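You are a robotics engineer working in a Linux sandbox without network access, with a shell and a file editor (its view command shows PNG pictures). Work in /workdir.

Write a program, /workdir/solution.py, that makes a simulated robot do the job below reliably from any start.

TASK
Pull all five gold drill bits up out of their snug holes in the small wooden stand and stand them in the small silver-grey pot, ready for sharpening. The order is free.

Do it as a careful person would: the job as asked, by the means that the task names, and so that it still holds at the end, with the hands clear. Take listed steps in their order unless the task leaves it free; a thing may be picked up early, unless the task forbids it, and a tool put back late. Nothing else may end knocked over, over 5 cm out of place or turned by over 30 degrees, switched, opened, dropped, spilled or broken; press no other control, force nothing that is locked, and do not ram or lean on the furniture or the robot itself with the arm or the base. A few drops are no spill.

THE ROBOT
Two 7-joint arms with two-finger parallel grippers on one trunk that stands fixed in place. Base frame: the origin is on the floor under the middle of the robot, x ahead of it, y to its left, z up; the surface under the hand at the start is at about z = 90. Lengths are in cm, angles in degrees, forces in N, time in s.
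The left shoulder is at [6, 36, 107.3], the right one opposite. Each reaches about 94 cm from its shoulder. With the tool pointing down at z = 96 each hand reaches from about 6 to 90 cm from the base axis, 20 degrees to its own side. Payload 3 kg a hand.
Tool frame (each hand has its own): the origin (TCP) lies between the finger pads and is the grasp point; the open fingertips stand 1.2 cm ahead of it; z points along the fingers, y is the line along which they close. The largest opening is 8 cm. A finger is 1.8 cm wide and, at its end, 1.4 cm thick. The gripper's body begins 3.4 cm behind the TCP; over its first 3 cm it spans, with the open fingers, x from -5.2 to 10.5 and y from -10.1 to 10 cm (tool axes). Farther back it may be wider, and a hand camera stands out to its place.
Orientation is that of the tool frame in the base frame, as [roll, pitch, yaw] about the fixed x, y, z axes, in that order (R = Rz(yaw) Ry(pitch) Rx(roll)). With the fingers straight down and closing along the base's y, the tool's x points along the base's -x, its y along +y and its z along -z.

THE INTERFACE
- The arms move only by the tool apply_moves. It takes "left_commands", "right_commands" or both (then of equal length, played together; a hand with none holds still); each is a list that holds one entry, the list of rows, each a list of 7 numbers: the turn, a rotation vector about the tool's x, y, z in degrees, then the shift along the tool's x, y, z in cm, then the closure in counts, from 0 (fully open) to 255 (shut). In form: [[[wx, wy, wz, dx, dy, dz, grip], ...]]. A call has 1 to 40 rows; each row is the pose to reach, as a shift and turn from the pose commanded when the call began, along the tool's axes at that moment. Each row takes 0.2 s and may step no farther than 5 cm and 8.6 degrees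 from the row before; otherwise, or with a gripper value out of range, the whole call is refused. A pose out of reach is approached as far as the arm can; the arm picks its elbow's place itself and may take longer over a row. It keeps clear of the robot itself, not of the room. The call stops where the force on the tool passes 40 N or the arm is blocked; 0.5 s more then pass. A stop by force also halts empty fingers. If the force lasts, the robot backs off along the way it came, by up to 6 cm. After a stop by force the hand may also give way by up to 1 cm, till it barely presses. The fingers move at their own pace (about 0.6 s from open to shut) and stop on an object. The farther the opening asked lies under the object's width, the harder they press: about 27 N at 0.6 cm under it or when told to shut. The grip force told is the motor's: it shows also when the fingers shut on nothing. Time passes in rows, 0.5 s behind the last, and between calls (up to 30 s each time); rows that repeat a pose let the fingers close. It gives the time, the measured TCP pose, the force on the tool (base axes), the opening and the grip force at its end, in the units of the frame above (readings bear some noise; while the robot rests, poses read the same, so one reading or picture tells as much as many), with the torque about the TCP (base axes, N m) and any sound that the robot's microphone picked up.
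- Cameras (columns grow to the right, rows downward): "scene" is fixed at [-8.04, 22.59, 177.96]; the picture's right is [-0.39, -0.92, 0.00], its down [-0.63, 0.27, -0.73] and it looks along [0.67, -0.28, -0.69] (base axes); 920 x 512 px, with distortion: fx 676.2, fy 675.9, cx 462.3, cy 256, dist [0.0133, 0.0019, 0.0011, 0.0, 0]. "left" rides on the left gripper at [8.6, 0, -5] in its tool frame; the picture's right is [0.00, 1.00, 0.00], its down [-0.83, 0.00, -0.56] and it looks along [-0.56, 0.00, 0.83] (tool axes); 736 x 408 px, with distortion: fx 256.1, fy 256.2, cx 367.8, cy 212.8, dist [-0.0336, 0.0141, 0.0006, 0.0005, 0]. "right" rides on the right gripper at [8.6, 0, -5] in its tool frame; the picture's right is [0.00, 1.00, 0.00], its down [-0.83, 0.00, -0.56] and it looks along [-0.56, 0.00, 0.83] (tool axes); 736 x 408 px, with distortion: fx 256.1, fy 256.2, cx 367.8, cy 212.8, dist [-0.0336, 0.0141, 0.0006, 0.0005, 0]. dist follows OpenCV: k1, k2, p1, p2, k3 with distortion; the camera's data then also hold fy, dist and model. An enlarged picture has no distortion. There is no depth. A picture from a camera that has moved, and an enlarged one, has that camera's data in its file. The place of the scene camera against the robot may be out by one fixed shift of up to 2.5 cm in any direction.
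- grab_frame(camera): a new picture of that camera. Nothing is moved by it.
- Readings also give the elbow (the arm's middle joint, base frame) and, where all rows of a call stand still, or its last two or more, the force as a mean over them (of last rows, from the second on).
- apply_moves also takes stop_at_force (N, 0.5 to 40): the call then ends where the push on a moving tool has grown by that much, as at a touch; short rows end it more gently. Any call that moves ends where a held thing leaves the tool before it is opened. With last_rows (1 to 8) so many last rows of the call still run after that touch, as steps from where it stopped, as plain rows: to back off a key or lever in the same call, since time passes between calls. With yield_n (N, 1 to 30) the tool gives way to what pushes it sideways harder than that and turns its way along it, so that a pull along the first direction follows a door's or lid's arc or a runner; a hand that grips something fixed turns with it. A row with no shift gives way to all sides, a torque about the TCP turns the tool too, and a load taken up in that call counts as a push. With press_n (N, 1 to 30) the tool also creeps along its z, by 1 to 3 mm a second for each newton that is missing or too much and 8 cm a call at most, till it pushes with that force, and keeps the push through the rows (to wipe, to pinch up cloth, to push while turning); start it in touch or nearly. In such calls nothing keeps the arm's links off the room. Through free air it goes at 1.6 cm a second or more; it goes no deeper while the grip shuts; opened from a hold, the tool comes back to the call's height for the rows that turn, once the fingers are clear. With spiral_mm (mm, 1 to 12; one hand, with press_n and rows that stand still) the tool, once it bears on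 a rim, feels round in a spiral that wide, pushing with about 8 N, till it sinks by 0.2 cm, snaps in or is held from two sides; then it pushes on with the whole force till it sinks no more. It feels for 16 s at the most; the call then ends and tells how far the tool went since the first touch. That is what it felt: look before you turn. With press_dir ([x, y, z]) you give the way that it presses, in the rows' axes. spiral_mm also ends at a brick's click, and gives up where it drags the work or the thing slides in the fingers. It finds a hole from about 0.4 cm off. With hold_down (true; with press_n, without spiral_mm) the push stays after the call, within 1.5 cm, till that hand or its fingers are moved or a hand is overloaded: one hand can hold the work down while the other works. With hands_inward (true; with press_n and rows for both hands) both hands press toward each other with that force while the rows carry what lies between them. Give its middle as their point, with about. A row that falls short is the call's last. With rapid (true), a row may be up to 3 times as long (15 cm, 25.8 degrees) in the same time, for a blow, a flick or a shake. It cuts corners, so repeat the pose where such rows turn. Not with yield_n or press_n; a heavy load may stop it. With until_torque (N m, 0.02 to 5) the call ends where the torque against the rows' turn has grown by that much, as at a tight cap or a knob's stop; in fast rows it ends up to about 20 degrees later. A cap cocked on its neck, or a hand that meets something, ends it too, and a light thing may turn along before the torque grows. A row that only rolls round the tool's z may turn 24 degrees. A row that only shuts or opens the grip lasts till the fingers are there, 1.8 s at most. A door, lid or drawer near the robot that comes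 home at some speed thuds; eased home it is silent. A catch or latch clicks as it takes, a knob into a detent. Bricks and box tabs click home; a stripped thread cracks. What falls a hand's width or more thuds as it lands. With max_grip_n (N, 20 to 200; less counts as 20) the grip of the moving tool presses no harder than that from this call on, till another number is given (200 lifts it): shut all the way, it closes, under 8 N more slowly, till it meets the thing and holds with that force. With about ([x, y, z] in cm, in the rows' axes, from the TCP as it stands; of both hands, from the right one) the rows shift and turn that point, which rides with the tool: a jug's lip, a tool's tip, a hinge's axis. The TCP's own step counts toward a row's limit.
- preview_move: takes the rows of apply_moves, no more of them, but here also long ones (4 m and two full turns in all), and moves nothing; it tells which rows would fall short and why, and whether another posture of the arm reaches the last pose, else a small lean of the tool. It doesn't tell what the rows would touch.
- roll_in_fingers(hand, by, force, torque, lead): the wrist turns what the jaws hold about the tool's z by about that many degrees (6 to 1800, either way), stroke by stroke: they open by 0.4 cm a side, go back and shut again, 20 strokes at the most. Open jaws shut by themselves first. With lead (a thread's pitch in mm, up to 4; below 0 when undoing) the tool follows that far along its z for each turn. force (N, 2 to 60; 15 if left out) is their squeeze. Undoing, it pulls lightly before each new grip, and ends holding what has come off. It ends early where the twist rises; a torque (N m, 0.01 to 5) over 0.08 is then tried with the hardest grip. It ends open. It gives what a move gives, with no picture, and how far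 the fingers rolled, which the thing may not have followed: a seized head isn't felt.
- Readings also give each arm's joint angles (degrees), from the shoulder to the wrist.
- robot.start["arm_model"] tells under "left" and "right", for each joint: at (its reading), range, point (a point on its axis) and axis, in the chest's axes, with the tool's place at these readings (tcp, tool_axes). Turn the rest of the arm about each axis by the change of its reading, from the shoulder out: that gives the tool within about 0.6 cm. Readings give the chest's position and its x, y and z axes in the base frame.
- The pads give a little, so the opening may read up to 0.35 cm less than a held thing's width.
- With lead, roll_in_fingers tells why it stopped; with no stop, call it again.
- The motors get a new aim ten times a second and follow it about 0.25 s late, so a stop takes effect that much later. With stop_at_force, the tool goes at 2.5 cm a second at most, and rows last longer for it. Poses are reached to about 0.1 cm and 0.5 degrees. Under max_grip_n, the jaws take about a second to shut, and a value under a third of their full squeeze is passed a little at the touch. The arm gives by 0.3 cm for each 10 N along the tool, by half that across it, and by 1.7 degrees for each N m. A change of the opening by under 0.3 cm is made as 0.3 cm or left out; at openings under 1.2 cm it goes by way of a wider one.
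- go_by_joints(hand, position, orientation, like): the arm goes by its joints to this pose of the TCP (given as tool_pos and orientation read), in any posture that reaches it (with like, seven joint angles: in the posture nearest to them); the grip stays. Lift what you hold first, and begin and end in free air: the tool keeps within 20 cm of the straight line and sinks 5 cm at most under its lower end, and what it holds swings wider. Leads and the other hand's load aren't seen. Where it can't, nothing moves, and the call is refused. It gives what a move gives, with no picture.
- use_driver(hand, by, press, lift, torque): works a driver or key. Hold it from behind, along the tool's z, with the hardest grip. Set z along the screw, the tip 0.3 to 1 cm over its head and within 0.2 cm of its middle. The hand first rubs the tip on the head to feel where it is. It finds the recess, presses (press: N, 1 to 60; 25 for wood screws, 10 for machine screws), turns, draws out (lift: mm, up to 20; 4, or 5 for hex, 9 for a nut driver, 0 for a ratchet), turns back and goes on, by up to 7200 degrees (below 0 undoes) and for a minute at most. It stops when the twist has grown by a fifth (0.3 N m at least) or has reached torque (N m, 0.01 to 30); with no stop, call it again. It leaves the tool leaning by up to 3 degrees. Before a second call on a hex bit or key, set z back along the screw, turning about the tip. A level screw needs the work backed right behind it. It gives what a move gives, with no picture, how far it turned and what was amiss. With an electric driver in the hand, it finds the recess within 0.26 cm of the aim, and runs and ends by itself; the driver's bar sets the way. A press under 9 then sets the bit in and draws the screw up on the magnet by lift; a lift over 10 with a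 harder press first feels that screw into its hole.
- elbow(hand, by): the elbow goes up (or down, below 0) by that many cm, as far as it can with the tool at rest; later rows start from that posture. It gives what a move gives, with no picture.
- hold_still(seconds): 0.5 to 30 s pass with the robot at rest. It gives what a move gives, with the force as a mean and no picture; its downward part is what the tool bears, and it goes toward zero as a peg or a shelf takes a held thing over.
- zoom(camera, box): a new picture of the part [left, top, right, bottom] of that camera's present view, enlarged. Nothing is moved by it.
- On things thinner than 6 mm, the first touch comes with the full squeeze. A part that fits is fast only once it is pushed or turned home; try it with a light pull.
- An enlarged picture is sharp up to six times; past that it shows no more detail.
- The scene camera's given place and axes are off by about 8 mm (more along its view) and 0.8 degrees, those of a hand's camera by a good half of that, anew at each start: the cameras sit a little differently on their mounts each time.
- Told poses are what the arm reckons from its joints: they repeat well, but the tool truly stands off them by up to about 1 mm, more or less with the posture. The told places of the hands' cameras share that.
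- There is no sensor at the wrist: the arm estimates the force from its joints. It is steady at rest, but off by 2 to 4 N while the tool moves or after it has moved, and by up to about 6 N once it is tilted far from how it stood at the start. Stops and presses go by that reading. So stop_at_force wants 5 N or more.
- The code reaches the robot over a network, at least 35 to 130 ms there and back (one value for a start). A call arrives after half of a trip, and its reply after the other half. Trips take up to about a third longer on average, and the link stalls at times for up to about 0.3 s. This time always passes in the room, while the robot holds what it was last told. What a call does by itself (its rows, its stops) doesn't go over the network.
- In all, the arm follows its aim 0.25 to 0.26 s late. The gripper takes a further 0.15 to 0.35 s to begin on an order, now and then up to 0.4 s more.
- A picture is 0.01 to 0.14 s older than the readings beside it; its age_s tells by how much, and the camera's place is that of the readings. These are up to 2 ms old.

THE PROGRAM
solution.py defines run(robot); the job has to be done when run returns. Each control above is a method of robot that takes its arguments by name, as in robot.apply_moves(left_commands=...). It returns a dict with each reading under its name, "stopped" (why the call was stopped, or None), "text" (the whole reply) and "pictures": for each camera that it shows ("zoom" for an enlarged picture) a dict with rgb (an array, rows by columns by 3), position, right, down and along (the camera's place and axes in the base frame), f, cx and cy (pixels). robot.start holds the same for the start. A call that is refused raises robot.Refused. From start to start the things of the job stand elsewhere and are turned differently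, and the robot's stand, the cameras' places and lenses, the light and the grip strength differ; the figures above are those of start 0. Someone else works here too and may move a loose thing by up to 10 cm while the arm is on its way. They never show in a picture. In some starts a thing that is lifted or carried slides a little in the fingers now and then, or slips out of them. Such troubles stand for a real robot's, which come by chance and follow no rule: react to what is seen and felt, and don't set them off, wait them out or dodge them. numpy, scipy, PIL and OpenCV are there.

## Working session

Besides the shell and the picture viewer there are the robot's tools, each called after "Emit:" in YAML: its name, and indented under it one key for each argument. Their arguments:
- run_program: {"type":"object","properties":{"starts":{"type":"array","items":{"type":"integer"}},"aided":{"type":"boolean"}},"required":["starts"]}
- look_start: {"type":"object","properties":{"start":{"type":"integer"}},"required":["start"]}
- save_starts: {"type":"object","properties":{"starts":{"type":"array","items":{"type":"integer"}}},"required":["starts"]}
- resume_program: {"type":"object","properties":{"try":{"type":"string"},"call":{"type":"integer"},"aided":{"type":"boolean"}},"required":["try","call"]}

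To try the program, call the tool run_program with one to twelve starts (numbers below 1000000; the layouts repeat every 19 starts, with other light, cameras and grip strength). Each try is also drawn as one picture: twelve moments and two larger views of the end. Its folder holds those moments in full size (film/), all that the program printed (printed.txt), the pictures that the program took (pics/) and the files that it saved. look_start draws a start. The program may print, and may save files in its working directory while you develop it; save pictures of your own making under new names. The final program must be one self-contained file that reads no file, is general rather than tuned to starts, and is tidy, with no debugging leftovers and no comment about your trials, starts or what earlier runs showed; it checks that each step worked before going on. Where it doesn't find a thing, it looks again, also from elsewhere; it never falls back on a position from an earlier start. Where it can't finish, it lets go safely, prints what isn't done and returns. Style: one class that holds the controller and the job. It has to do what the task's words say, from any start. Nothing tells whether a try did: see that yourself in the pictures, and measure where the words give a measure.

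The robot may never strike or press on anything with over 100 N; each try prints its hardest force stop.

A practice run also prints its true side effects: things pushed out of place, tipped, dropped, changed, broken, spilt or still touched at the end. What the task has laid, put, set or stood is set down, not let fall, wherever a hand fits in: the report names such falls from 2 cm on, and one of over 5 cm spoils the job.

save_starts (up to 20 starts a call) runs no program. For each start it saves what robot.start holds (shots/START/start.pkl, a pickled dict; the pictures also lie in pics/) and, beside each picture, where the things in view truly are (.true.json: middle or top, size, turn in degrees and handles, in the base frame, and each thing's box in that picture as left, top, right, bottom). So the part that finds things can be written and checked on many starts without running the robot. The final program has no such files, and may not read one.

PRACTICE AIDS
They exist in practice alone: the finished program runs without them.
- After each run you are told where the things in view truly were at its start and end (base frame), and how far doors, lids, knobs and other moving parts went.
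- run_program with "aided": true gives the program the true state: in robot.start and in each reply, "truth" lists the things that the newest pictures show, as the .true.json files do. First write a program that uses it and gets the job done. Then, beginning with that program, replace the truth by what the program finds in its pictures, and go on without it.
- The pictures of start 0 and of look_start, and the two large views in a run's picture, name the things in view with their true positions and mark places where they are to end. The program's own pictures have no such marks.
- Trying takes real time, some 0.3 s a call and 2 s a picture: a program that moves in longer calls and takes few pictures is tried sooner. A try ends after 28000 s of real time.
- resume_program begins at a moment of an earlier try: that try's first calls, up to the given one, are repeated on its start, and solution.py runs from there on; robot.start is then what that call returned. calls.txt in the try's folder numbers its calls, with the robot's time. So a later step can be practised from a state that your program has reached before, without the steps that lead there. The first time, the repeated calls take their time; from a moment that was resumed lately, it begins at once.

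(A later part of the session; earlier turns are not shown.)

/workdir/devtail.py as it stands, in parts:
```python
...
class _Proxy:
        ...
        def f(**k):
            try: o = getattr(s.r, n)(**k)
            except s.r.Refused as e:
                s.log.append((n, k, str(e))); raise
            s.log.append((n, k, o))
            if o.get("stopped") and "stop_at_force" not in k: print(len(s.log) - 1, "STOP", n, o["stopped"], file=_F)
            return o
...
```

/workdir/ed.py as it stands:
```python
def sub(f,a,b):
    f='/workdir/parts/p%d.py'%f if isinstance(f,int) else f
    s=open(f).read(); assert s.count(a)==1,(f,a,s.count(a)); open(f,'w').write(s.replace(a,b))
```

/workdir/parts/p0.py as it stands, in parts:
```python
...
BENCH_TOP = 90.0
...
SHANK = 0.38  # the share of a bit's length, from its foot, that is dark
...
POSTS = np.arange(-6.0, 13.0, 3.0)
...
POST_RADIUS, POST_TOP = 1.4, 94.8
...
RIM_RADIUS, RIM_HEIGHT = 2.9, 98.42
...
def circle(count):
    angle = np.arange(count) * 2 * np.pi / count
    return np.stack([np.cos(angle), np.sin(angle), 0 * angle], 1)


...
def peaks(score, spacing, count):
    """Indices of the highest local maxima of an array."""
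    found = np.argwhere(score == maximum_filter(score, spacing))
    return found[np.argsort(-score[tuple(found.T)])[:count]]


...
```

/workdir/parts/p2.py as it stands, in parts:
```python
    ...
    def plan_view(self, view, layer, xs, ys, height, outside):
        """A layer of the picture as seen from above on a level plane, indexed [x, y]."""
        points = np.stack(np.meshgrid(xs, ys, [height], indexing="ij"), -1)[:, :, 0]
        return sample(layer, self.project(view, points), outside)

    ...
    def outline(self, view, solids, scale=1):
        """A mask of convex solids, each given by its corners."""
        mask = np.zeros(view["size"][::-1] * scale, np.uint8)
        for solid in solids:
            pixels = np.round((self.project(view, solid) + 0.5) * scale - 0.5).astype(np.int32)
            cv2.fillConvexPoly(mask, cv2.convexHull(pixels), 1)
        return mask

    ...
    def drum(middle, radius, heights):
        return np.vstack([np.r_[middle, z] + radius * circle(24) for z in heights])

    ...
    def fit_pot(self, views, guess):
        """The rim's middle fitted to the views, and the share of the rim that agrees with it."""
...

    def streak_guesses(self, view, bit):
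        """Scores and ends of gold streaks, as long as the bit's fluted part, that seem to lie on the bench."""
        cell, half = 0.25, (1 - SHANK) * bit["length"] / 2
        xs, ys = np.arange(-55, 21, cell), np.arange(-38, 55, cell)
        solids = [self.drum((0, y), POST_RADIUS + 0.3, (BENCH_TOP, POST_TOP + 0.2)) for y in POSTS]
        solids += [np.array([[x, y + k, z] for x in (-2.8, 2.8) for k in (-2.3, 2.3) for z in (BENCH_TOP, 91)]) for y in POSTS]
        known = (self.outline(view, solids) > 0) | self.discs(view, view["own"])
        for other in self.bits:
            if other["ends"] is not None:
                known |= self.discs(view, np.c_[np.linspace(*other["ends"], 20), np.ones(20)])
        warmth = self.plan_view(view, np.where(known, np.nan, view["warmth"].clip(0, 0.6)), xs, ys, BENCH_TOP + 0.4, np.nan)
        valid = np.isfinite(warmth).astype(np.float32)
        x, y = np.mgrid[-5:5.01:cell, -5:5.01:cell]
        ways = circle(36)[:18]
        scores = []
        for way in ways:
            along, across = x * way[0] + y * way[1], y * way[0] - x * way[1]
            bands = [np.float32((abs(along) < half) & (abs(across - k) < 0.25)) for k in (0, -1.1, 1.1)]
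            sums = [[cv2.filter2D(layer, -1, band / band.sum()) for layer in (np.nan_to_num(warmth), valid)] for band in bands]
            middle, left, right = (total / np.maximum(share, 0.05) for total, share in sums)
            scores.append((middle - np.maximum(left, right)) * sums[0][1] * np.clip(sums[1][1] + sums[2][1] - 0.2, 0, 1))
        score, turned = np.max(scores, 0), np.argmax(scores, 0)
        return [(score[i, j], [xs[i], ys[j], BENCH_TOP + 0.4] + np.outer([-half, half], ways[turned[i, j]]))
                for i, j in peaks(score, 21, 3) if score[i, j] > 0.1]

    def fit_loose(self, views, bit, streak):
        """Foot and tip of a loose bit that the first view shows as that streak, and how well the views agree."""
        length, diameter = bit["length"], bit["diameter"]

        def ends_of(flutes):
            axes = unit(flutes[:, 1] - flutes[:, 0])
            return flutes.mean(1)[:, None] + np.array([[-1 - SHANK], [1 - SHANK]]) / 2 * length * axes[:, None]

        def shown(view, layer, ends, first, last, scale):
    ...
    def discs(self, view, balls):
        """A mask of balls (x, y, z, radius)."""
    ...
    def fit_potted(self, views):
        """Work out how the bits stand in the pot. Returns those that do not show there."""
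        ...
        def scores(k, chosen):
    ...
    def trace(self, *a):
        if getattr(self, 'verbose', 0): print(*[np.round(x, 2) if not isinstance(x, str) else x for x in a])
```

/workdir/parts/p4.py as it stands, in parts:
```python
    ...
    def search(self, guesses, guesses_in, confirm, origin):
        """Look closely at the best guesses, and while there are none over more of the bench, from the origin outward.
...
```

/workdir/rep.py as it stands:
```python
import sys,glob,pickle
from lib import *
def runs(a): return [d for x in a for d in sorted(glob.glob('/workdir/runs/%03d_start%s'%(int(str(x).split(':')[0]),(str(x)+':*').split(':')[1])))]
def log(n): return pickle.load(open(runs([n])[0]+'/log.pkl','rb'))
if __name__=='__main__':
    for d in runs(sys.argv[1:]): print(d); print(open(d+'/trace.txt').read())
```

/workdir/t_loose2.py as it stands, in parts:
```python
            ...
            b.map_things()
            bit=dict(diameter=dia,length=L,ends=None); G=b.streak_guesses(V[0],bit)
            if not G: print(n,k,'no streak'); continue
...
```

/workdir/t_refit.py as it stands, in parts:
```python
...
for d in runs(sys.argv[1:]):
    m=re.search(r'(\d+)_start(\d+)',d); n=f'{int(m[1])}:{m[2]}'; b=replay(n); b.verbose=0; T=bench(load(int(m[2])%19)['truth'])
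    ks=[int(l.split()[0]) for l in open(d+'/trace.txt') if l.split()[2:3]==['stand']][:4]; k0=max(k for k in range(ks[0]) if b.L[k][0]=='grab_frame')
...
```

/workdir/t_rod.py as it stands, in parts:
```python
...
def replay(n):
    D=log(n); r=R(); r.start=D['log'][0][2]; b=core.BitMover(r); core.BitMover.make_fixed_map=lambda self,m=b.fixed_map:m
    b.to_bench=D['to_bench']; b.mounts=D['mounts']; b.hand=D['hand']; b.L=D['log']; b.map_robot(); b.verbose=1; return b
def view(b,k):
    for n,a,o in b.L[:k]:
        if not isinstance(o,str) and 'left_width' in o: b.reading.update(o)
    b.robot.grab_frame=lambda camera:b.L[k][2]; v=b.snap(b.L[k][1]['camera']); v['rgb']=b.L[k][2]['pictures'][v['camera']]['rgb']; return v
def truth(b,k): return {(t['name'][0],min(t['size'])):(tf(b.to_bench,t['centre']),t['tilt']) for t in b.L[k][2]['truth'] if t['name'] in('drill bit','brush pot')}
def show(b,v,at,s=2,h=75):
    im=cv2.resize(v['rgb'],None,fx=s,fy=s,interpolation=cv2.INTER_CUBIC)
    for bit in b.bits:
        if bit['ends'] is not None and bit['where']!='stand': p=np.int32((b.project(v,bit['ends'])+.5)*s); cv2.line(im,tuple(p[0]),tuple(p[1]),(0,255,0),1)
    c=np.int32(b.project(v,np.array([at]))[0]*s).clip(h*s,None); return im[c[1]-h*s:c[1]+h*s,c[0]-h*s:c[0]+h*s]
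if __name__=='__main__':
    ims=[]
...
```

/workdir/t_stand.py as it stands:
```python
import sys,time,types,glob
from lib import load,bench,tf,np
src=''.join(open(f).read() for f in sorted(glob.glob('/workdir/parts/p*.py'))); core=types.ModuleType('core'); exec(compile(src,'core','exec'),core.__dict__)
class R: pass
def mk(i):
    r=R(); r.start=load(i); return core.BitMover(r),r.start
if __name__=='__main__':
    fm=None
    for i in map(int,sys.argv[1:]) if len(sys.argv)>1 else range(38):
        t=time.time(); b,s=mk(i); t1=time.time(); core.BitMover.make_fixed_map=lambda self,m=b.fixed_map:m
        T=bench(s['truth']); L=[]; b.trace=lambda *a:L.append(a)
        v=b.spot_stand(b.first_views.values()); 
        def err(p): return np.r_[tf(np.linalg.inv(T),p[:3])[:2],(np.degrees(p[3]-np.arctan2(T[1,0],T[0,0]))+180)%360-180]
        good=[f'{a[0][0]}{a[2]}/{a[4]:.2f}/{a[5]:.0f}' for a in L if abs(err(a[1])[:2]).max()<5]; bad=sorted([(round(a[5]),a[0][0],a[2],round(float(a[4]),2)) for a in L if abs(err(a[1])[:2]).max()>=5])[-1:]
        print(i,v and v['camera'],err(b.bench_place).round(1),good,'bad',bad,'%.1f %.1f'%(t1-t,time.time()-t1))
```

Emit:
run_program:
  starts: [41,43,48,52,53,55]
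  aided: true

```text
start 41: the program ran to its end; ended at 343 s after 192 calls; force stops 0; side effects: none; picture: runs/024_start41/film.png
truly, at the start (base frame, cm): drill bit middle [80.0, 23.0, 97.5], turned -90.0 degrees; brush pot middle [31.8, 16.2, 94.3], turned 2.0 degrees; drill bit middle [80.0, 26.0, 97.1], turned -90.0 degrees; drill bit middle [80.0, 29.0, 96.7], turned -90.0 degrees; drill bit middle [80.0, 32.0, 96.3], turned -90.0 degrees; drill bit middle [80.0, 35.0, 95.9], turned -90.0 degrees; chuck guard middle [47.4, 0.1, 127.3], turned to 0.0 degrees (shut 0.0, open 100.0); sisal buffing wheel middle [50.0, 39.0, 106.0], turned to 0.0 degrees (shut 0.0, open 360.0); drill press chuck middle [50.0, 0.0, 125.9], turned to 0.0 degrees (shut 0.0, open 360.0); buffing machine switch middle [41.4, 60.0, 95.2], turned to -0.0 degrees (shut 0.0, open 50.0); drilled steel plate middle [34.0, -23.0, 90.5], turned -93.0 degrees; door knob middle [33.0, 40.0, 92.4], turned -90.0 degrees; plain steel plate middle [35.0, 28.0, 90.5], turned -94.0 degrees; cotton buffing wheel middle [50.0, 81.0, 106.0], turned to 0.0 degrees (shut 0.0, open 360.0); compound box middle [75.0, 62.0, 92.0], turned -82.0 degrees; tapper slider middle [47.0, -43.0, 115.6], slid to 0.04 (shut 0.0, open 4.1)
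truly, at the end (base frame, cm): drill bit middle [31.3, 17.7, 97.1], turned 146.0 degrees; brush pot middle [31.8, 16.2, 94.3], turned 2.0 degrees; drill bit middle [31.9, 14.7, 96.5], turned -163.0 degrees; drill bit middle [32.9, 16.5, 96.0], turned -145.0 degrees; drill bit middle [30.9, 16.5, 95.5], turned 96.0 degrees; drill bit middle [33.1, 15.2, 95.5], turned 132.0 degrees; chuck guard middle [47.4, 0.1, 127.3], turned to 0.0 degrees (shut 0.0, open 100.0); drill press chuck middle [50.0, 0.0, 125.9], turned to 0.0 degrees (shut 0.0, open 360.0); sisal buffing wheel middle [50.0, 39.0, 106.0], turned to 0.0 degrees (shut 0.0, open 360.0); tapper slider middle [47.0, -43.0, 115.6], slid to 0.04 (shut 0.0, open 4.1); tapper spindle middle [48.0, -43.0, 115.1], slid to 0.0 (shut 0.0, open 1.2); tapper crank middle [48.0, -47.5, 120.0], turned to 0.0 degrees (shut 0.0, open 360.0); plain steel plate middle [35.0, 28.0, 90.5], turned -94.0 degrees; door knob middle [33.0, 40.0, 92.4], turned -90.0 degrees; drilled steel plate middle [34.0, -23.0, 90.5], turned -93.0 degrees
truly, parts that move: chuck guard turns from 0 (shut) to 100 (open) degrees: 0 at the start, 0 to 0 on the way, 0 at the end; sisal buffing wheel turns from 0 (shut) to 360 (open) degrees: 0 at the start, 0 to 0 on the way, 0 at the end; drill press chuck turns from 0 (shut) to 360 (open) degrees: 0 at the start, 0 to 0 on the way, 0 at the end; buffing machine switch turns from 0 (shut) to 50 (open) degrees: -0 at the start, -0 to -0 on the way, -0 at the end; cotton buffing wheel turns from 0 (shut) to 360 (open) degrees: 0 at the start, 0 to 0 on the way, 0 at the end; tapper slider slides from 0 (shut) to 41 (open) mm: 0.4 at the start, 0.4 to 0.4 on the way, 0.4 at the end; tapper crank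 turns from 0 (shut) to 360 (open) degrees: 0 at the start, 0 to 0 on the way, 0 at the end; drill press quill slides from -1 (shut) to 62 (open) mm: -0 at the start, -0 to -0 on the way, -0 at the end
Trouble: a bit slipped out of the fingers
Done: all five bits stand in the pot.
t=343 cpu=63 calls=193

start 43: the program ran to its end; ended at 234 s after 134 calls; force stops 0; side effects: none; picture: runs/024_start43/film.png
truly, at the start (base frame, cm): drill bit middle [61.5, 72.9, 97.5], turned -45.0 degrees; brush pot middle [56.7, 57.9, 94.3], turned 95.0 degrees; drill bit middle [59.4, 75.0, 97.1], turned -45.0 degrees; drill bit middle [57.2, 77.1, 96.7], turned -45.0 degrees; drill bit middle [55.1, 79.2, 96.3], turned -45.0 degrees; drill bit middle [53.0, 81.3, 95.9], turned -45.0 degrees; chuck guard middle [54.6, 33.6, 127.3], turned to 0.0 degrees (shut 0.0, open 100.0); drill press chuck middle [56.6, 35.4, 125.9], turned to 0.0 degrees (shut 0.0, open 360.0); sisal buffing wheel middle [29.0, 62.9, 106.0], turned to 0.0 degrees (shut 0.0, open 360.0); tapper slider middle [84.9, 2.9, 115.6], slid to 0.04 (shut 0.0, open 4.1); drilled steel plate middle [61.5, 7.8, 90.5], turned -48.0 degrees; tapper crank middle [88.7, 0.4, 120.0], turned to 0.0 degrees (shut 0.0, open 360.0); plain steel plate middle [26.1, 44.6, 90.5], turned -48.0 degrees
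truly, at the end (base frame, cm): drill bit middle [56.6, 59.3, 97.1], turned -94.0 degrees; brush pot middle [56.7, 57.9, 94.3], turned 95.0 degrees; drill bit middle [55.9, 56.7, 96.7], turned -39.0 degrees; drill bit middle [50.5, 61.1, 90.4], turned -71.0 degrees; drill bit middle [58.3, 58.5, 95.9], turned -47.0 degrees; drill bit middle [55.2, 58.4, 95.5], turned -98.0 degrees; drill press chuck middle [56.6, 35.4, 125.9], turned to 0.0 degrees (shut 0.0, open 360.0); drill press speed dial middle [54.8, 44.2, 143.0], turned to 0.0 degrees (shut 0.0, open 120.0); chuck guard middle [54.6, 33.6, 127.3], turned to 0.0 degrees (shut 0.0, open 100.0); tapper slider middle [84.9, 2.9, 115.6], slid to 0.04 (shut 0.0, open 4.1); tapper spindle middle [85.6, 3.6, 115.1], slid to 0.0 (shut 0.0, open 1.2); drilled steel plate middle [61.5, 7.8, 90.5], turned -48.0 degrees; drill press quill middle [56.6, 35.4, 136.0], slid to -0.0 (shut -0.1, open 6.2); tapper crank middle [88.7, 0.4, 120.0], turned to 0.0 degrees (shut 0.0, open 360.0)
truly, parts that move: chuck guard turns from 0 (shut) to 100 (open) degrees: 0 at the start, 0 to 0 on the way, 0 at the end; drill press chuck turns from 0 (shut) to 360 (open) degrees: 0 at the start, 0 to 0 on the way, 0 at the end; sisal buffing wheel turns from 0 (shut) to 360 (open) degrees: 0 at the start, 0 to 0 on the way, 0 at the end; tapper slider slides from 0 (shut) to 41 (open) mm: 0.4 at the start, 0.4 to 0.4 on the way, 0.4 at the end; tapper crank turns from 0 (shut) to 360 (open) degrees: 0 at the start, 0 to 0 on the way, 0 at the end; drill press speed dial turns from 0 (shut) to 120 (open) degrees: 0 at the start, 0 to 0 on the way, 0 at the end; drill press quill slides from -1 (shut) to 62 (open) mm: -0 at the start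, -0 to -0 on the way, -0 at the end; tapper spindle slides from 0 (shut) to 12 (open) mm: 0 at the start, 0 to 0 on the way, 0 at the end
Trouble: a bit slipped out of the fingers
Done: all five bits stand in the pot.
t=234 cpu=35 calls=135

start 48: the program ran to its end; ended at 341 s after 164 calls; force stops 0; side effects: none; picture: runs/024_start48/film.png
truly, at the start (base frame, cm): drill bit middle [75.7, 65.8, 97.5], turned -45.0 degrees; brush pot middle [52.3, 25.7, 94.3], turned 132.0 degrees; drill bit middle [73.5, 67.9, 97.1], turned -45.0 degrees; drill bit middle [71.4, 70.0, 96.7], turned -45.0 degrees; drill bit middle [69.3, 72.1, 96.3], turned -45.0 degrees; drill bit middle [67.2, 74.2, 95.9], turned -45.0 degrees; sisal buffing wheel middle [43.1, 55.9, 106.0], turned to 0.0 degrees (shut 0.0, open 360.0); chuck guard middle [68.8, 26.5, 127.3], turned to 0.0 degrees (shut 0.0, open 100.0); door knob middle [30.4, 44.5, 92.4], turned -45.0 degrees; drill press chuck middle [70.7, 28.3, 125.9], turned to 0.0 degrees (shut 0.0, open 360.0); plain steel plate middle [40.3, 37.5, 90.5], turned -48.0 degrees
truly, at the end (base frame, cm): drill bit middle [53.6, 25.3, 97.1], turned -111.0 degrees; brush pot middle [52.3, 25.7, 94.3], turned 132.0 degrees; drill bit middle [51.5, 26.8, 96.7], turned -126.0 degrees; drill bit middle [57.2, 33.9, 90.4], turned 124.0 degrees; drill bit middle [52.1, 23.9, 95.9], turned -2.0 degrees; drill bit middle [50.6, 25.4, 95.5], turned -120.0 degrees; sisal buffing wheel middle [43.1, 55.9, 106.0], turned to 0.0 degrees (shut 0.0, open 360.0); drill press chuck middle [70.7, 28.3, 125.9], turned to 0.0 degrees (shut 0.0, open 360.0); chuck guard middle [68.8, 26.5, 127.3], turned to 0.0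 degrees (shut 0.0, open 100.0); plain steel plate middle [40.3, 37.5, 90.5], turned -48.0 degrees; door knob middle [30.4, 44.5, 92.4], turned -45.0 degrees
truly, parts that move: sisal buffing wheel turns from 0 (shut) to 360 (open) degrees: 0 at the start, 0 to 0 on the way, 0 at the end; chuck guard turns from 0 (shut) to 100 (open) degrees: 0 at the start, 0 to 0 on the way, 0 at the end; drill press chuck turns from 0 (shut) to 360 (open) degrees: 0 at the start, 0 to 0 on the way, 0 at the end; drill press quill slides from -1 (shut) to 62 (open) mm: -0 at the start, -0 to -0 on the way, -0 at the end; buffing machine switch turns from 0 (shut) to 50 (open) degrees: -0 at the start, -0 to -0 on the way, -0 at the end
Trouble: there is no free way for the arm
Trouble: there is no free way for the arm
Trouble: a bit slipped out of the fingers
Done: all five bits stand in the pot.
t=340 cpu=80 calls=165

start 52: the program ran to its end; ended at 368 s after 192 calls; force stops 0; side effects: none; picture: runs/024_start52/film.png
truly, at the start (base frame, cm): drill bit middle [75.0, -22.0, 97.5], turned -90.0 degrees; brush pot middle [50.8, 1.6, 94.3], turned -51.0 degrees; drill bit middle [75.0, -19.0, 97.1], turned -90.0 degrees; drill bit middle [75.0, -16.0, 96.7], turned -90.0 degrees; drill bit middle [75.0, -13.0, 96.3], turned -90.0 degrees; drill bit middle [75.0, -10.0, 95.9], turned -90.0 degrees; chuck guard middle [42.4, -44.9, 127.3], turned to 0.0 degrees (shut 0.0, open 100.0); drill press chuck middle [45.0, -45.0, 125.9], turned to 0.0 degrees (shut 0.0, open 360.0); drill press quill middle [45.0, -45.0, 136.0], slid to -0.0 (shut -0.1, open 6.2); sisal buffing wheel middle [45.0, -6.0, 106.0], turned to 0.0 degrees (shut 0.0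, open 360.0); buffing machine switch middle [36.4, 15.0, 95.2], turned to -0.0 degrees (shut 0.0, open 50.0); cotton buffing wheel middle [45.0, 36.0, 106.0], turned to 0.0 degrees (shut 0.0, open 360.0); plain steel plate middle [30.0, -17.0, 90.5], turned -94.0 degrees; door knob middle [28.0, -5.0, 92.4], turned -90.0 degrees
truly, at the end (base frame, cm): drill bit middle [51.8, 2.6, 97.1], turned -169.0 degrees; brush pot middle [50.4, 1.6, 94.3], turned -47.0 degrees; drill bit middle [51.2, 0.6, 96.4], turned -104.0 degrees; drill bit middle [49.4, 0.6, 96.3], turned -160.0 degrees; drill bit middle [51.8, 1.7, 95.8], turned -83.0 degrees; drill bit middle [49.9, 2.0, 95.1], turned -27.0 degrees; sisal buffing wheel middle [45.0, -6.0, 106.0], turned to 0.0 degrees (shut 0.0, open 360.0); cotton buffing wheel middle [45.0, 36.0, 106.0], turned to 0.0 degrees (shut 0.0, open 360.0); wire wheel middle [45.0, 58.0, 106.0], turned to 0.0 degrees (shut 0.0, open 360.0); buffing machine switch middle [36.4, 15.0, 95.2], turned to -0.0 degrees (shut 0.0, open 50.0); compound box middle [70.0, 17.0, 92.0], turned -82.0 degrees
truly, parts that move: chuck guard turns from 0 (shut) to 100 (open) degrees: 0 at the start, 0 to 0 on the way, 0 at the end; drill press chuck turns from 0 (shut) to 360 (open) degrees: 0 at the start, 0 to 0 on the way, 0 at the end; drill press quill slides from -1 (shut) to 62 (open) mm: -0 at the start, -0 to -0 on the way, -0 at the end; sisal buffing wheel turns from 0 (shut) to 360 (open) degrees: 0 at the start, 0 to 0 on the way, 0 at the end; buffing machine switch turns from 0 (shut) to 50 (open) degrees: -0 at the start, -0 to -0 on the way, -0 at the end; cotton buffing wheel turns from 0 (shut) to 360 (open) degrees: 0 at the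 start, 0 to 0 on the way, 0 at the end; wire wheel turns from 0 (shut) to 360 (open) degrees: 0 at the start, 0 to 0 on the way, 0 at the end
Trouble: a bit slipped out of the fingers
Done: all five bits stand in the pot.
t=368 cpu=97 calls=193

start 53: the program ran to its end; ended at 361 s after 190 calls; force stops 0; side effects: bit was dropped, not set down; picture: runs/024_start53/film.png
truly, at the start (base frame, cm): drill bit middle [54.4, 79.9, 97.5], turned -45.0 degrees; brush pot middle [17.4, 69.4, 94.3], turned 105.0 degrees; drill bit middle [52.3, 82.0, 97.1], turned -45.0 degrees; drill bit middle [50.2, 84.2, 96.7], turned -45.0 degrees; drill bit middle [48.0, 86.3, 96.3], turned -45.0 degrees; drill bit middle [45.9, 88.4, 95.9], turned -45.0 degrees; drill press chuck middle [49.5, 42.4, 125.9], turned to 0.0 degrees (shut 0.0, open 360.0); chuck guard middle [47.6, 40.6, 127.3], turned to 0.0 degrees (shut 0.0, open 100.0); sisal buffing wheel middle [21.9, 70.0, 106.0], turned to 0.0 degrees (shut 0.0, open 360.0); tapper slider middle [77.8, 10.0, 115.6], slid to 0.04 (shut 0.0, open 4.1); tapper crank middle [81.7, 7.5, 120.0], turned to 0.0 degrees (shut 0.0, open 360.0); drilled steel plate middle [54.4, 14.9, 90.5], turned -48.0 degrees; plain steel plate middle [19.1, 51.6, 90.5], turned -48.0 degrees; door knob middle [9.2, 58.7, 92.4], turned -45.0 degrees
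truly, at the end (base frame, cm): drill bit middle [16.2, 67.9, 97.1], turned -44.0 degrees; brush pot middle [17.4, 69.4, 94.3], turned 105.0 degrees; drill bit middle [16.5, 68.9, 96.3], turned -60.0 degrees; drill bit middle [21.7, 71.6, 95.5], turned -93.0 degrees; drill bit middle [16.6, 70.1, 95.6], turned -8.0 degrees; drill bit middle [17.9, 70.4, 95.3], turned -50.0 degrees; cotton buffing wheel middle [-7.8, 99.7, 106.0], turned to 0.0 degrees (shut 0.0, open 360.0); buffing machine switch middle [0.9, 78.7, 95.2], turned to -0.0 degrees (shut 0.0, open 50.0); tapper slider middle [77.8, 10.0, 115.6], slid to 0.04 (shut 0.0, open 4.1); sisal buffing wheel middle [21.9, 70.0, 106.0], turned to -0.0 degrees (shut 0.0, open 360.0); tapper crank middle [81.7, 7.5, 120.0], turned to 0.0 degrees (shut 0.0, open 360.0); drilled steel plate middle [54.4, 14.9, 90.5], turned -48.0 degrees; chuck guard middle [47.6, 40.6, 127.3], turned to 0.0 degrees (shut 0.0, open 100.0); drill press chuck middle [49.5, 42.4, 125.9], turned to 0.0 degrees (shut 0.0, open 360.0); drill press quill middle [49.5, 42.4, 136.0], slid to -0.0 (shut -0.1, open 6.2); door knob middle [9.2, 58.7, 92.4], turned -45.0 degrees
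truly, parts that move: drill press chuck turns from 0 (shut) to 360 (open) degrees: 0 at the start, 0 to 0 on the way, 0 at the end; chuck guard turns from 0 (shut) to 100 (open) degrees: 0 at the start, 0 to 0 on the way, 0 at the end; sisal buffing wheel turns from 0 (shut) to 360 (open) degrees: 0 at the start, 0 to 0 on the way, -0 at the end; tapper slider slides from 0 (shut) to 41 (open) mm: 0.4 at the start, 0.4 to 0.4 on the way, 0.4 at the end; tapper crank turns from 0 (shut) to 360 (open) degrees: 0 at the start, 0 to 0 on the way, 0 at the end; drill press quill slides from -1 (shut) to 62 (open) mm: -0 at the start, -0 to -0 on the way, -0 at the end; drill press speed dial turns from 0 (shut) to 120 (open) degrees: 0 at the start, 0 to 0 on the way, 0 at the end; buffing machine switch turns from 0 (shut) to 50 (open) degrees: -0 at the start, -0 to -0 on the way, -0 at the end
Trouble: a bit slipped out of the fingers
Trouble: the hand finds no room to take a bit to the pot
Trouble: the hand finds no room to take a bit to the pot
Trouble: the hand finds no room to take a bit to the pot
Trouble: the hand finds no room to take a bit to the pot
Trouble: the hand finds no room to take a bit to the pot
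Trouble: the hand finds no room to take a bit to the pot
Trouble: the hand finds no room to take a bit to the pot
Trouble: the hand finds no room to take a bit to the pot
Not done: the 8 mm bit is left where it is (bench).
t=361 cpu=91 calls=191

start 55: the program ran to its end; ended at 352 s after 184 calls; force stops 0; side effects: none; picture: runs/024_start55/film.png
truly, at the start (base frame, cm): drill bit middle [58.7, -82.7, 97.5], turned -135.0 degrees; brush pot middle [42.2, -72.3, 94.3], turned -118.0 degrees; drill bit middle [60.8, -80.6, 97.1], turned -135.0 degrees; drill bit middle [63.0, -78.5, 96.7], turned -135.0 degrees; drill bit middle [65.1, -76.4, 96.3], turned -135.0 degrees; drill bit middle [67.2, -74.2, 95.9], turned -135.0 degrees; sisal buffing wheel middle [48.8, -50.2, 106.0], turned to 0.0 degrees (shut 0.0, open 360.0); drill press speed dial middle [30.0, -76.0, 143.0], turned to 0.0 degrees (shut 0.0, open 120.0); chuck guard middle [19.4, -75.9, 127.3], turned to 0.0 degrees (shut 0.0, open 100.0); cotton buffing wheel middle [78.5, -20.5, 106.0], turned to 0.0 degrees (shut 0.0, open 360.0); drill press chuck middle [21.2, -77.8, 125.9], turned to 0.0 degrees (shut 0.0, open 360.0); door knob middle [37.5, -37.5, 92.4], turned -135.0 degrees; drill press quill middle [21.2, -77.8, 136.0], slid to -0.0 (shut -0.1, open 6.2); plain steel plate middle [30.4, -47.4, 90.5], turned -138.0 degrees; hex bar middle [73.5, -2.8, 90.9], turned -137.0 degrees; buffing machine switch middle [57.5, -29.2, 95.2], turned to -0.0 degrees (shut 0.0, open 50.0)
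truly, at the end (base frame, cm): drill bit middle [43.4, -72.5, 96.7], turned -158.0 degrees; brush pot middle [42.2, -72.3, 94.3], turned -118.0 degrees; drill bit middle [40.6, -73.2, 96.6], turned -174.0 degrees; drill bit middle [40.7, -72.2, 96.1], turned 173.0 degrees; drill bit middle [43.1, -71.4, 95.7], turned -125.0 degrees; drill bit middle [41.6, -71.4, 95.2], turned -20.0 degrees; sisal buffing wheel middle [48.8, -50.2, 106.0], turned to 0.0 degrees (shut 0.0, open 360.0); drill press speed dial middle [30.0, -76.0, 143.0], turned to 0.0 degrees (shut 0.0, open 120.0); cotton buffing wheel middle [78.5, -20.5, 106.0], turned to 0.0 degrees (shut 0.0, open 360.0); drill press chuck middle [21.2, -77.8, 125.9], turned to 0.0 degrees (shut 0.0, open 360.0); drill press quill middle [21.2, -77.8, 136.0], slid to -0.0 (shut -0.1, open 6.2); chuck guard middle [19.4, -75.9, 127.3], turned to 0.0 degrees (shut 0.0, open 100.0); hex bar middle [73.5, -2.8, 90.9], turned -137.0 degrees; buffing machine switch middle [57.5, -29.2, 95.2], turned to -0.0 degrees (shut 0.0, open 50.0); wire wheel middle [94.0, -4.9, 106.0], turned to 0.0 degrees (shut 0.0, open 360.0)
truly, parts that move: sisal buffing wheel turns from 0 (shut) to 360 (open) degrees: 0 at the start, 0 to 0 on the way, 0 at the end; drill press speed dial turns from 0 (shut) to 120 (open) degrees: 0 at the start, 0 to 0 on the way, 0 at the end; chuck guard turns from 0 (shut) to 100 (open) degrees: 0 at the start, 0 to 0 on the way, 0 at the end; cotton buffing wheel turns from 0 (shut) to 360 (open) degrees: 0 at the start, 0 to 0 on the way, 0 at the end; drill press chuck turns from 0 (shut) to 360 (open) degrees: 0 at the start, 0 to 0 on the way, 0 at the end; drill press quill slides from -1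 (shut) to 62 (open) mm: -0 at the start, -0 to -0 on the way, -0 at the end; buffing machine switch turns from 0 (shut) to 50 (open) degrees: -0 at the start, -0 to -0 on the way, -0 at the end; wire wheel turns from 0 (shut) to 360 (open) degrees: 0 at the start, 0 to 0 on the way, 0 at the end
Trouble: a bit slipped out of the fingers
Trouble: a bit could not be stood in the pot
Done: all five bits stand in the pot.
t=352 cpu=66 calls=185
```

```bash
cd /workdir; grep -v -E " (pot_in|stand|spot|posts|plan) " runs/024_start48/trace.txt | tr -s ' ' | awk '$1>=15 && $1<=135' | grep -v " down " | cut -c1-90 | head -42; cat > /tmp/e.py <<'E'
import sys; sys.path.insert(0,'/workdir')
from ed import sub
sub(2,'''        self.trace("potted", np.array(support), ''','''        own = [scores(k, best[1], True)[best[1][k]] for k in range(len(bits))]
        self.trace("potted", np.array(support), np.array(own), ''')
sub(2,'''        def scores(k, chosen):
            feet, axes, total, samples = options[k]
''','''        def scores(k, chosen, only=False):
            feet, axes, total, samples = options[k]
            total = total * (not only)
''')
sub(2,'''            for ends, r in others:
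                normal''','''            for ends, r in others * (not only):
                normal''')
E
python /tmp/e.py
cat > t_count.py <<'E'
from t_rod import *
from rep import runs
import re,multiprocessing as mp
def one(d):
    m=re.search(r'(\d+)_start(\d+)',d); n=f'{int(m[1])}:{m[2]}'; b=replay(n); out=[]; got=[]; b.trace=lambda *a:got.append(a)
    for line in open(d+'/trace.txt'):
        w=line.split()
        if w[2:3]!=['potted']: continue
        k=int(w[0]); ks=[j for j in range(k+1) if b.L[j][0]=='grab_frame'][-2:]; T={}
        for j in ks: T.update(truth(b,j))
        P=[p[:2] for kk,(p,_) in T.items() if kk[0]=='b']
        if not P: continue
        b.bits=[]; V=[view(b,j) for j in ks]; b.pot=b.fit_pot(V,P[0])[0]
        ds={kk[1]:p for kk,(p,_) in T.items() if kk[0]=='d' and np.linalg.norm(p[:2]-b.pot)<3 and p[2]>94}
        def mk(dd,p): return dict(diameter=dd,length=5.5+8*dd,where='pot',ends=np.array([np.r_[p[:2],90.4],np.r_[p[:2],95.9+8*dd]]))
        rest=[x for x in (.6,.7,.8,.9,1.) if x not in ds]; r=[]
        for extra in ([],rest[:1]):
            b.bits=[mk(dd,p) for dd,p in ds.items()]+[mk(x,b.pot) for x in extra]
            if not b.bits: r.append((9,9)); continue
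            b.fit_potted(V); r.append((got[-1][1].min(),got[-1][2].min()))
        out.append((n,k,len(ds),*r[0],*(r[1] if rest else (np.nan,np.nan))))
    return out
if __name__=='__main__':
    R=sum(mp.Pool(8).map(one,runs(sys.argv[1:])),[]); import pickle; pickle.dump(R,open('/tmp/count.pkl','wb'))
    A=np.array([r[2:] for r in R])
    for c in range(1,6):
        a=A[A[:,0]==c]
        if len(a): print(c,len(a),'real sup',np.percentile(a[:,1],[0,10,50]).round(2),'own',np.percentile(a[:,2],[0,5,10,25,50]).round(2),'| phantom sup',np.percentile(a[:,3],[10,50,100]).round(2),'own',np.percentile(a[:,4],[50,75,90,95,100]).round(2))
E
nproc; time python t_count.py 22 23 24
```

```text
19 41 confirm [-44.79 -17.95] [1.29 1.44]
30 101 grip 1.0 0.6 [0.3 0.1 0.4] [ -0.01 6.04 100.46]
31 104 FORCED MOVE [-44.79 -17.95] [-43.73 -12.41]
31 104 standing 1.34 [ 1.71 1.64 -0.04 -0.52 0.07 -2.2 ]
36 108 look 0.2 [-39.84 -12.48 114.71]
38 111 look 0.4 [-48.54 -21.76 116.34]
41 116 confirm [-44.86 -18. ] [1.13 0.97]
41 116 standing 0.66 [-1.76 1.53 -0.51 -0.2 -1.3 -0.72]
49 130 look 0.08 [-46.64 -16.48 108.76]
51 131 look 0.23 [-51.78 -16.09 110.52]
53 134 potted [0.6] [-46.13 -16.98]
60 148 grip 1.0 0.7 [-0.2 -0.2 0.6] [ 0.01 2.99 101.02]
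61 151 standing 1.99 [-1.74 -1.63 -0. -0.12 0.76 -0.34]
71 170 look 0.06 [-48.18 -19.46 114.11]
73 171 look 0.33 [-48.18 -17.31 113.15]
75 174 potted [0.81 0.62] [-46.24 -19.15 -45.97 -16.85]
81 189 grip 1.0 0.81 [-0.4 0.2 1.3] [ -0. 0.01 101.8 ]
85 198 FORCED DROP at [-41.76 -12.14 114.35]
88 204 look 0.12 [-44. -9.65 112.09]
90 205 look 0.36 [-51.73 -17.03 108.81]
92 208 potted [0.81 0.77 0.82] [-46.08 -18.98 -46.46 -19.28 -46.19 -16.99]
100 226 grip 1.0 0.91 [0.2 1. 0.8] [ 0.03 -2.95 102.54]
101 228 FORCED MOVE [-44.96 -18.08] [-49.12 -20.93]
101 228 standing 1.12 [ 1.72 0.06 0.3 0.02 1.47 -0.66]
107 237 look 0.17 [-48.9 -16.12 115.83]
109 239 look 0.36 [-38.33 -13.54 108.44]
112 243 confirm [-44.78 -17.94] [1.4 1.24]
112 243 look 0.15 [-36.9 -11.31 114.61]
114 244 look 0.26 [-51.69 -21.69 109.27]
117 248 potted [0.66 0.81 0.42] [-46.17 -17.14 -46.17 -19.16 -45.9 -16.86]
117 248 look 0.46 [-48.98 -23.41 108.37]
119 252 potted [0.78 0.78 0.82] [-46.36 -18.81 -46.36 -19.18 -46.09 -16.89]
119 252 standing 1.0 [ 0.53 1.44 -0.23 -0.21 -1.41 -0.12]
129 273 look 0.17 [-42.91 -12.61 112.27]
131 275 look 0.24 [-49.65 -14.01 116.37]
133 277 potted [0.96 0.79 0.73 0.83] [-44.51 -16.57 -44.87 -16.88 -46.45 -19.2 -46.18 -16.
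2
1 22 real sup [0.64 0.7  0.81] own [0.31 0.38 0.41 0.57 0.7 ] | phantom sup [0.6  0.69 0.88] own [0.06 0.09 0.12 0.14 0.15]
2 29 real sup [0.53 0.66 0.78] own [0.11 0.26 0.34 0.46 0.57] | phantom sup [0.66 0.73 0.84] own [0.11 0.13 0.19 0.22 0.24]
3 26 real sup [0.54 0.63 0.8 ] own [0.03 0.11 0.22 0.48 0.76] | phantom sup [0.62 0.77 0.91] own [0.14 0.19 0.32 0.36 0.47]
4 27 real sup [0.6  0.72 0.82] own [0.01 0.13 0.15 0.32 0.46] | phantom sup [0.64 0.75 0.9 ] own [0.15 0.29 0.42 0.48 0.51]
5 18 real sup [0.63 0.73 0.81] own [0.1  0.1  0.12 0.27 0.56] | phantom sup [nan nan nan] own [nan nan nan nan nan]
real	2m47.054s
user	5m17.727s
sys	0m8.774s
```

```bash
cd /workdir; cat > /tmp/e.py <<'E'
import sys; sys.path.insert(0,'/workdir')
from ed import sub
sub(2,'''        own = [scores(k, best[1], True)[best[1][k]] for k in range(len(bits))]
        self.trace("potted", np.array(support), np.array(own), ''','''        self.trace("potted", np.array(support), ''')
sub(2,'''        def scores(k, chosen, only=False):
            feet, axes, total, samples = options[k]
            total = total * (not only)
''','''        def scores(k, chosen):
            feet, axes, total, samples = options[k]
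''')
sub(2,'''            for ends, r in others * (not only):
                normal''','''            for ends, r in others:
                normal''')
sub(2,'''        known = (self.outline(view, solids) > 0) | self.discs(view, view["own"])
''','''        solids += [np.vstack([self.drum(self.pot, RIM_RADIUS, (RIM_HEIGHT,)), self.drum(self.pot, 4.0, (103,))])]
        known = (self.outline(view, solids) > 0) | self.discs(view, view["own"])
''')
E
python /tmp/e.py
cat > t_stray.py <<'E'
from t_rod import *
from rep import runs
import re,multiprocessing as mp
def one(d):
    m=re.search(r'(\d+)_start(\d+)',d); n=f'{int(m[1])}:{m[2]}'; b=replay(n); out=[]; b.verbose=0
    for line in open(d+'/trace.txt'):
        w=line.split()
        if w[2:3]!=['potted']: continue
        k=int(w[0]); ks=[j for j in range(k+1) if b.L[j][0]=='grab_frame']; T={}
        for j in [0]+ks: T.update(truth(b,j))
        b.pot=[p[:2] for kk,(p,_) in T.items() if kk[0]=='b'][0]; loose=[]; b.bits=[]
        for kk,(p,tl) in T.items():
            if kk[0]!='d': continue
            if np.linalg.norm(p[:2]-b.pot)<3 and p[2]>94: continue
            if abs(p[0])<.3 and tl<3: b.bits.append(dict(ends=p+np.outer([-.5,.5],[0,0,5.5+8*kk[1]])))
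            elif p[2]<97: loose.append(p)
        for j in ks[-2:]:
            G=b.streak_guesses(view(b,j),dict(length=11.9))
            for s,e in G: out.append((n,j,round(float(s),2),e.mean(0)[:2].round(0).tolist(),any(np.linalg.norm(e.mean(0)[:2]-p[:2])<6 for p in loose)))
    return out,k
if __name__=='__main__':
    R=sum([r[0] for r in mp.Pool(2).map(one,runs(sys.argv[1:]))],[])
    print('true',sorted(r[2] for r in R if r[4])); F=sorted([r for r in R if not r[4]],key=lambda r:-r[2]); print(len(F),'false'); [print(f[:4]) for f in F[:16]]
E
time python t_stray.py 22 24 2>&1 | tail -22
```

```text
true [0.14, 0.16, 0.22, 0.22, 0.24, 0.26, 0.27, 0.27, 0.3, 0.3, 0.3, 0.3, 0.31, 0.32]
324 false
('24:53', 136, 0.52, [-52.0, 14.0])
('24:43', 92, 0.5, [-24.0, -22.0])
('24:43', 92, 0.5, [-24.0, -22.0])
('24:48', 117, 0.5, [-51.0, -34.0])
('24:48', 117, 0.5, [-51.0, -34.0])
('24:43', 90, 0.49, [-35.0, -4.0])
('24:48', 117, 0.49, [-51.0, -37.0])
('24:48', 117, 0.49, [-51.0, -37.0])
('22:39', 110, 0.4, [-36.0, 9.0])
('24:48', 155, 0.39, [-46.0, 55.0])
('24:48', 114, 0.38, [-23.0, -20.0])
('24:52', 141, 0.37, [-11.0, -2.0])
('24:41', 136, 0.35, [-30.0, -14.0])
('24:41', 157, 0.35, [-46.0, -5.0])
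('24:52', 137, 0.35, [-8.0, 22.0])
('22:42', 166, 0.32, [-0.0, 35.0])
real	1m0.495s
user	1m53.561s
sys	0m0.771s
```

```bash
cd /workdir; cat > /tmp/e.py <<'E'
import sys; sys.path.insert(0,'/workdir')
from ed import sub
s=open('/workdir/parts/p2.py').read()
a=s.index('    def streak_guesses'); b=s.index('    def fit_loose')
s=s[:a]+'''    def stray_warmth(self, view):
        """The picture's warmth, left out where the stand, the pot's mouth, the fingers or a known bit show."""
        solids = [self.drum((0, y), POST_RADIUS + 0.3, (BENCH_TOP, POST_TOP + 0.2)) for y in POSTS]
        solids += [np.array([[x, y + k, z] for x in (-2.8, 2.8) for k in (-2.3, 2.3) for z in (BENCH_TOP, 91)]) for y in POSTS]
        solids += [np.vstack([self.drum(self.pot, RIM_RADIUS, (RIM_HEIGHT,)), self.drum(self.pot, 4.0, (103,))])]
        known = (self.outline(view, solids) > 0) | self.discs(view, view["own"])
        for bit in self.bits:
            if bit["ends"] is not None:
                known |= self.discs(view, np.c_[np.linspace(*bit["ends"], 20), np.ones(20)])
        return np.where(known, np.nan, view["warmth"].clip(0, 0.6))

    def streak_guesses(self, views, bit):
        """Scores and ends of gold streaks, as long as the bit's fluted part, that lie on the bench in all the views."""
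        cell, half = 0.25, (1 - SHANK) * bit["length"] / 2
        xs, ys = np.arange(-55, 21, cell), np.arange(-38, 55, cell)
        x, y = np.mgrid[-5:5.01:cell, -5:5.01:cell]
        ways = circle(36)[:18]

        def contrast(plan, way):
            along, across = x * way[0] + y * way[1], y * way[0] - x * way[1]
            bands = [np.float32((abs(along) < half) & (abs(across - k) < 0.25)) for k in (0, -1.1, 1.1)]
            layers = np.nan_to_num(plan), np.float32(np.isfinite(plan))
            sums = [[cv2.filter2D(layer, -1, band / band.sum()) for layer in layers] for band in bands]
            middle, left, right = (total / np.maximum(share, 0.05) for total, share in sums)
            return (middle - np.maximum(left, right)) * sums[0][1] * np.clip(sums[1][1] + sums[2][1] - 0.2, 0, 1)

        plans = [self.plan_view(view, self.stray_warmth(view), xs, ys, BENCH_TOP + 0.4, np.nan) for view in views]
        scores = [np.min([contrast(plan, way) for plan in plans], 0) for way in ways]
        score, turned = np.max(scores, 0), np.argmax(scores, 0)
        return [(score[i, j], [xs[i], ys[j], BENCH_TOP + 0.4] + np.outer([-half, half], ways[turned[i, j]]))
                for i, j in peaks(score, 21, 3) if score[i, j] > 0.1]

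'''+s[b:]
open('/workdir/parts/p2.py','w').write(s)
E
python /tmp/e.py; sed -i 's/        for j in ks\[-2:\]:/        for j in ks[-1:]:/; s/G=b.streak_guesses(view(b,j),/G=b.streak_guesses([view(b,i) for i in ks[-2:]],/' t_stray.py; sed -i 's/streak_guesses(V\[0\],bit)/streak_guesses(V[:1],bit)/' t_loose2.py; time python t_stray.py 22 24 2>&1 | tail -22
```

```text
true [0.14, 0.21, 0.22, 0.27, 0.27, 0.3]
11 false
('22:39', 73, 0.21, [-4.0, -24.0])
('22:55', 33, 0.16, [-49.0, 12.0])
('22:56', 78, 0.13, [-22.0, 24.0])
('22:40', 108, 0.12, [-3.0, -24.0])
('22:50', 32, 0.12, [-22.0, 43.0])
('22:50', 50, 0.12, [-22.0, 42.0])
('22:50', 98, 0.12, [-22.0, 43.0])
('22:40', 33, 0.11, [21.0, -36.0])
('22:40', 108, 0.1, [-3.0, -34.0])
('22:50', 117, 0.1, [-22.0, 41.0])
('22:50', 143, 0.1, [-22.0, 43.0])
real	1m2.752s
user	1m58.002s
sys	0m0.580s
```

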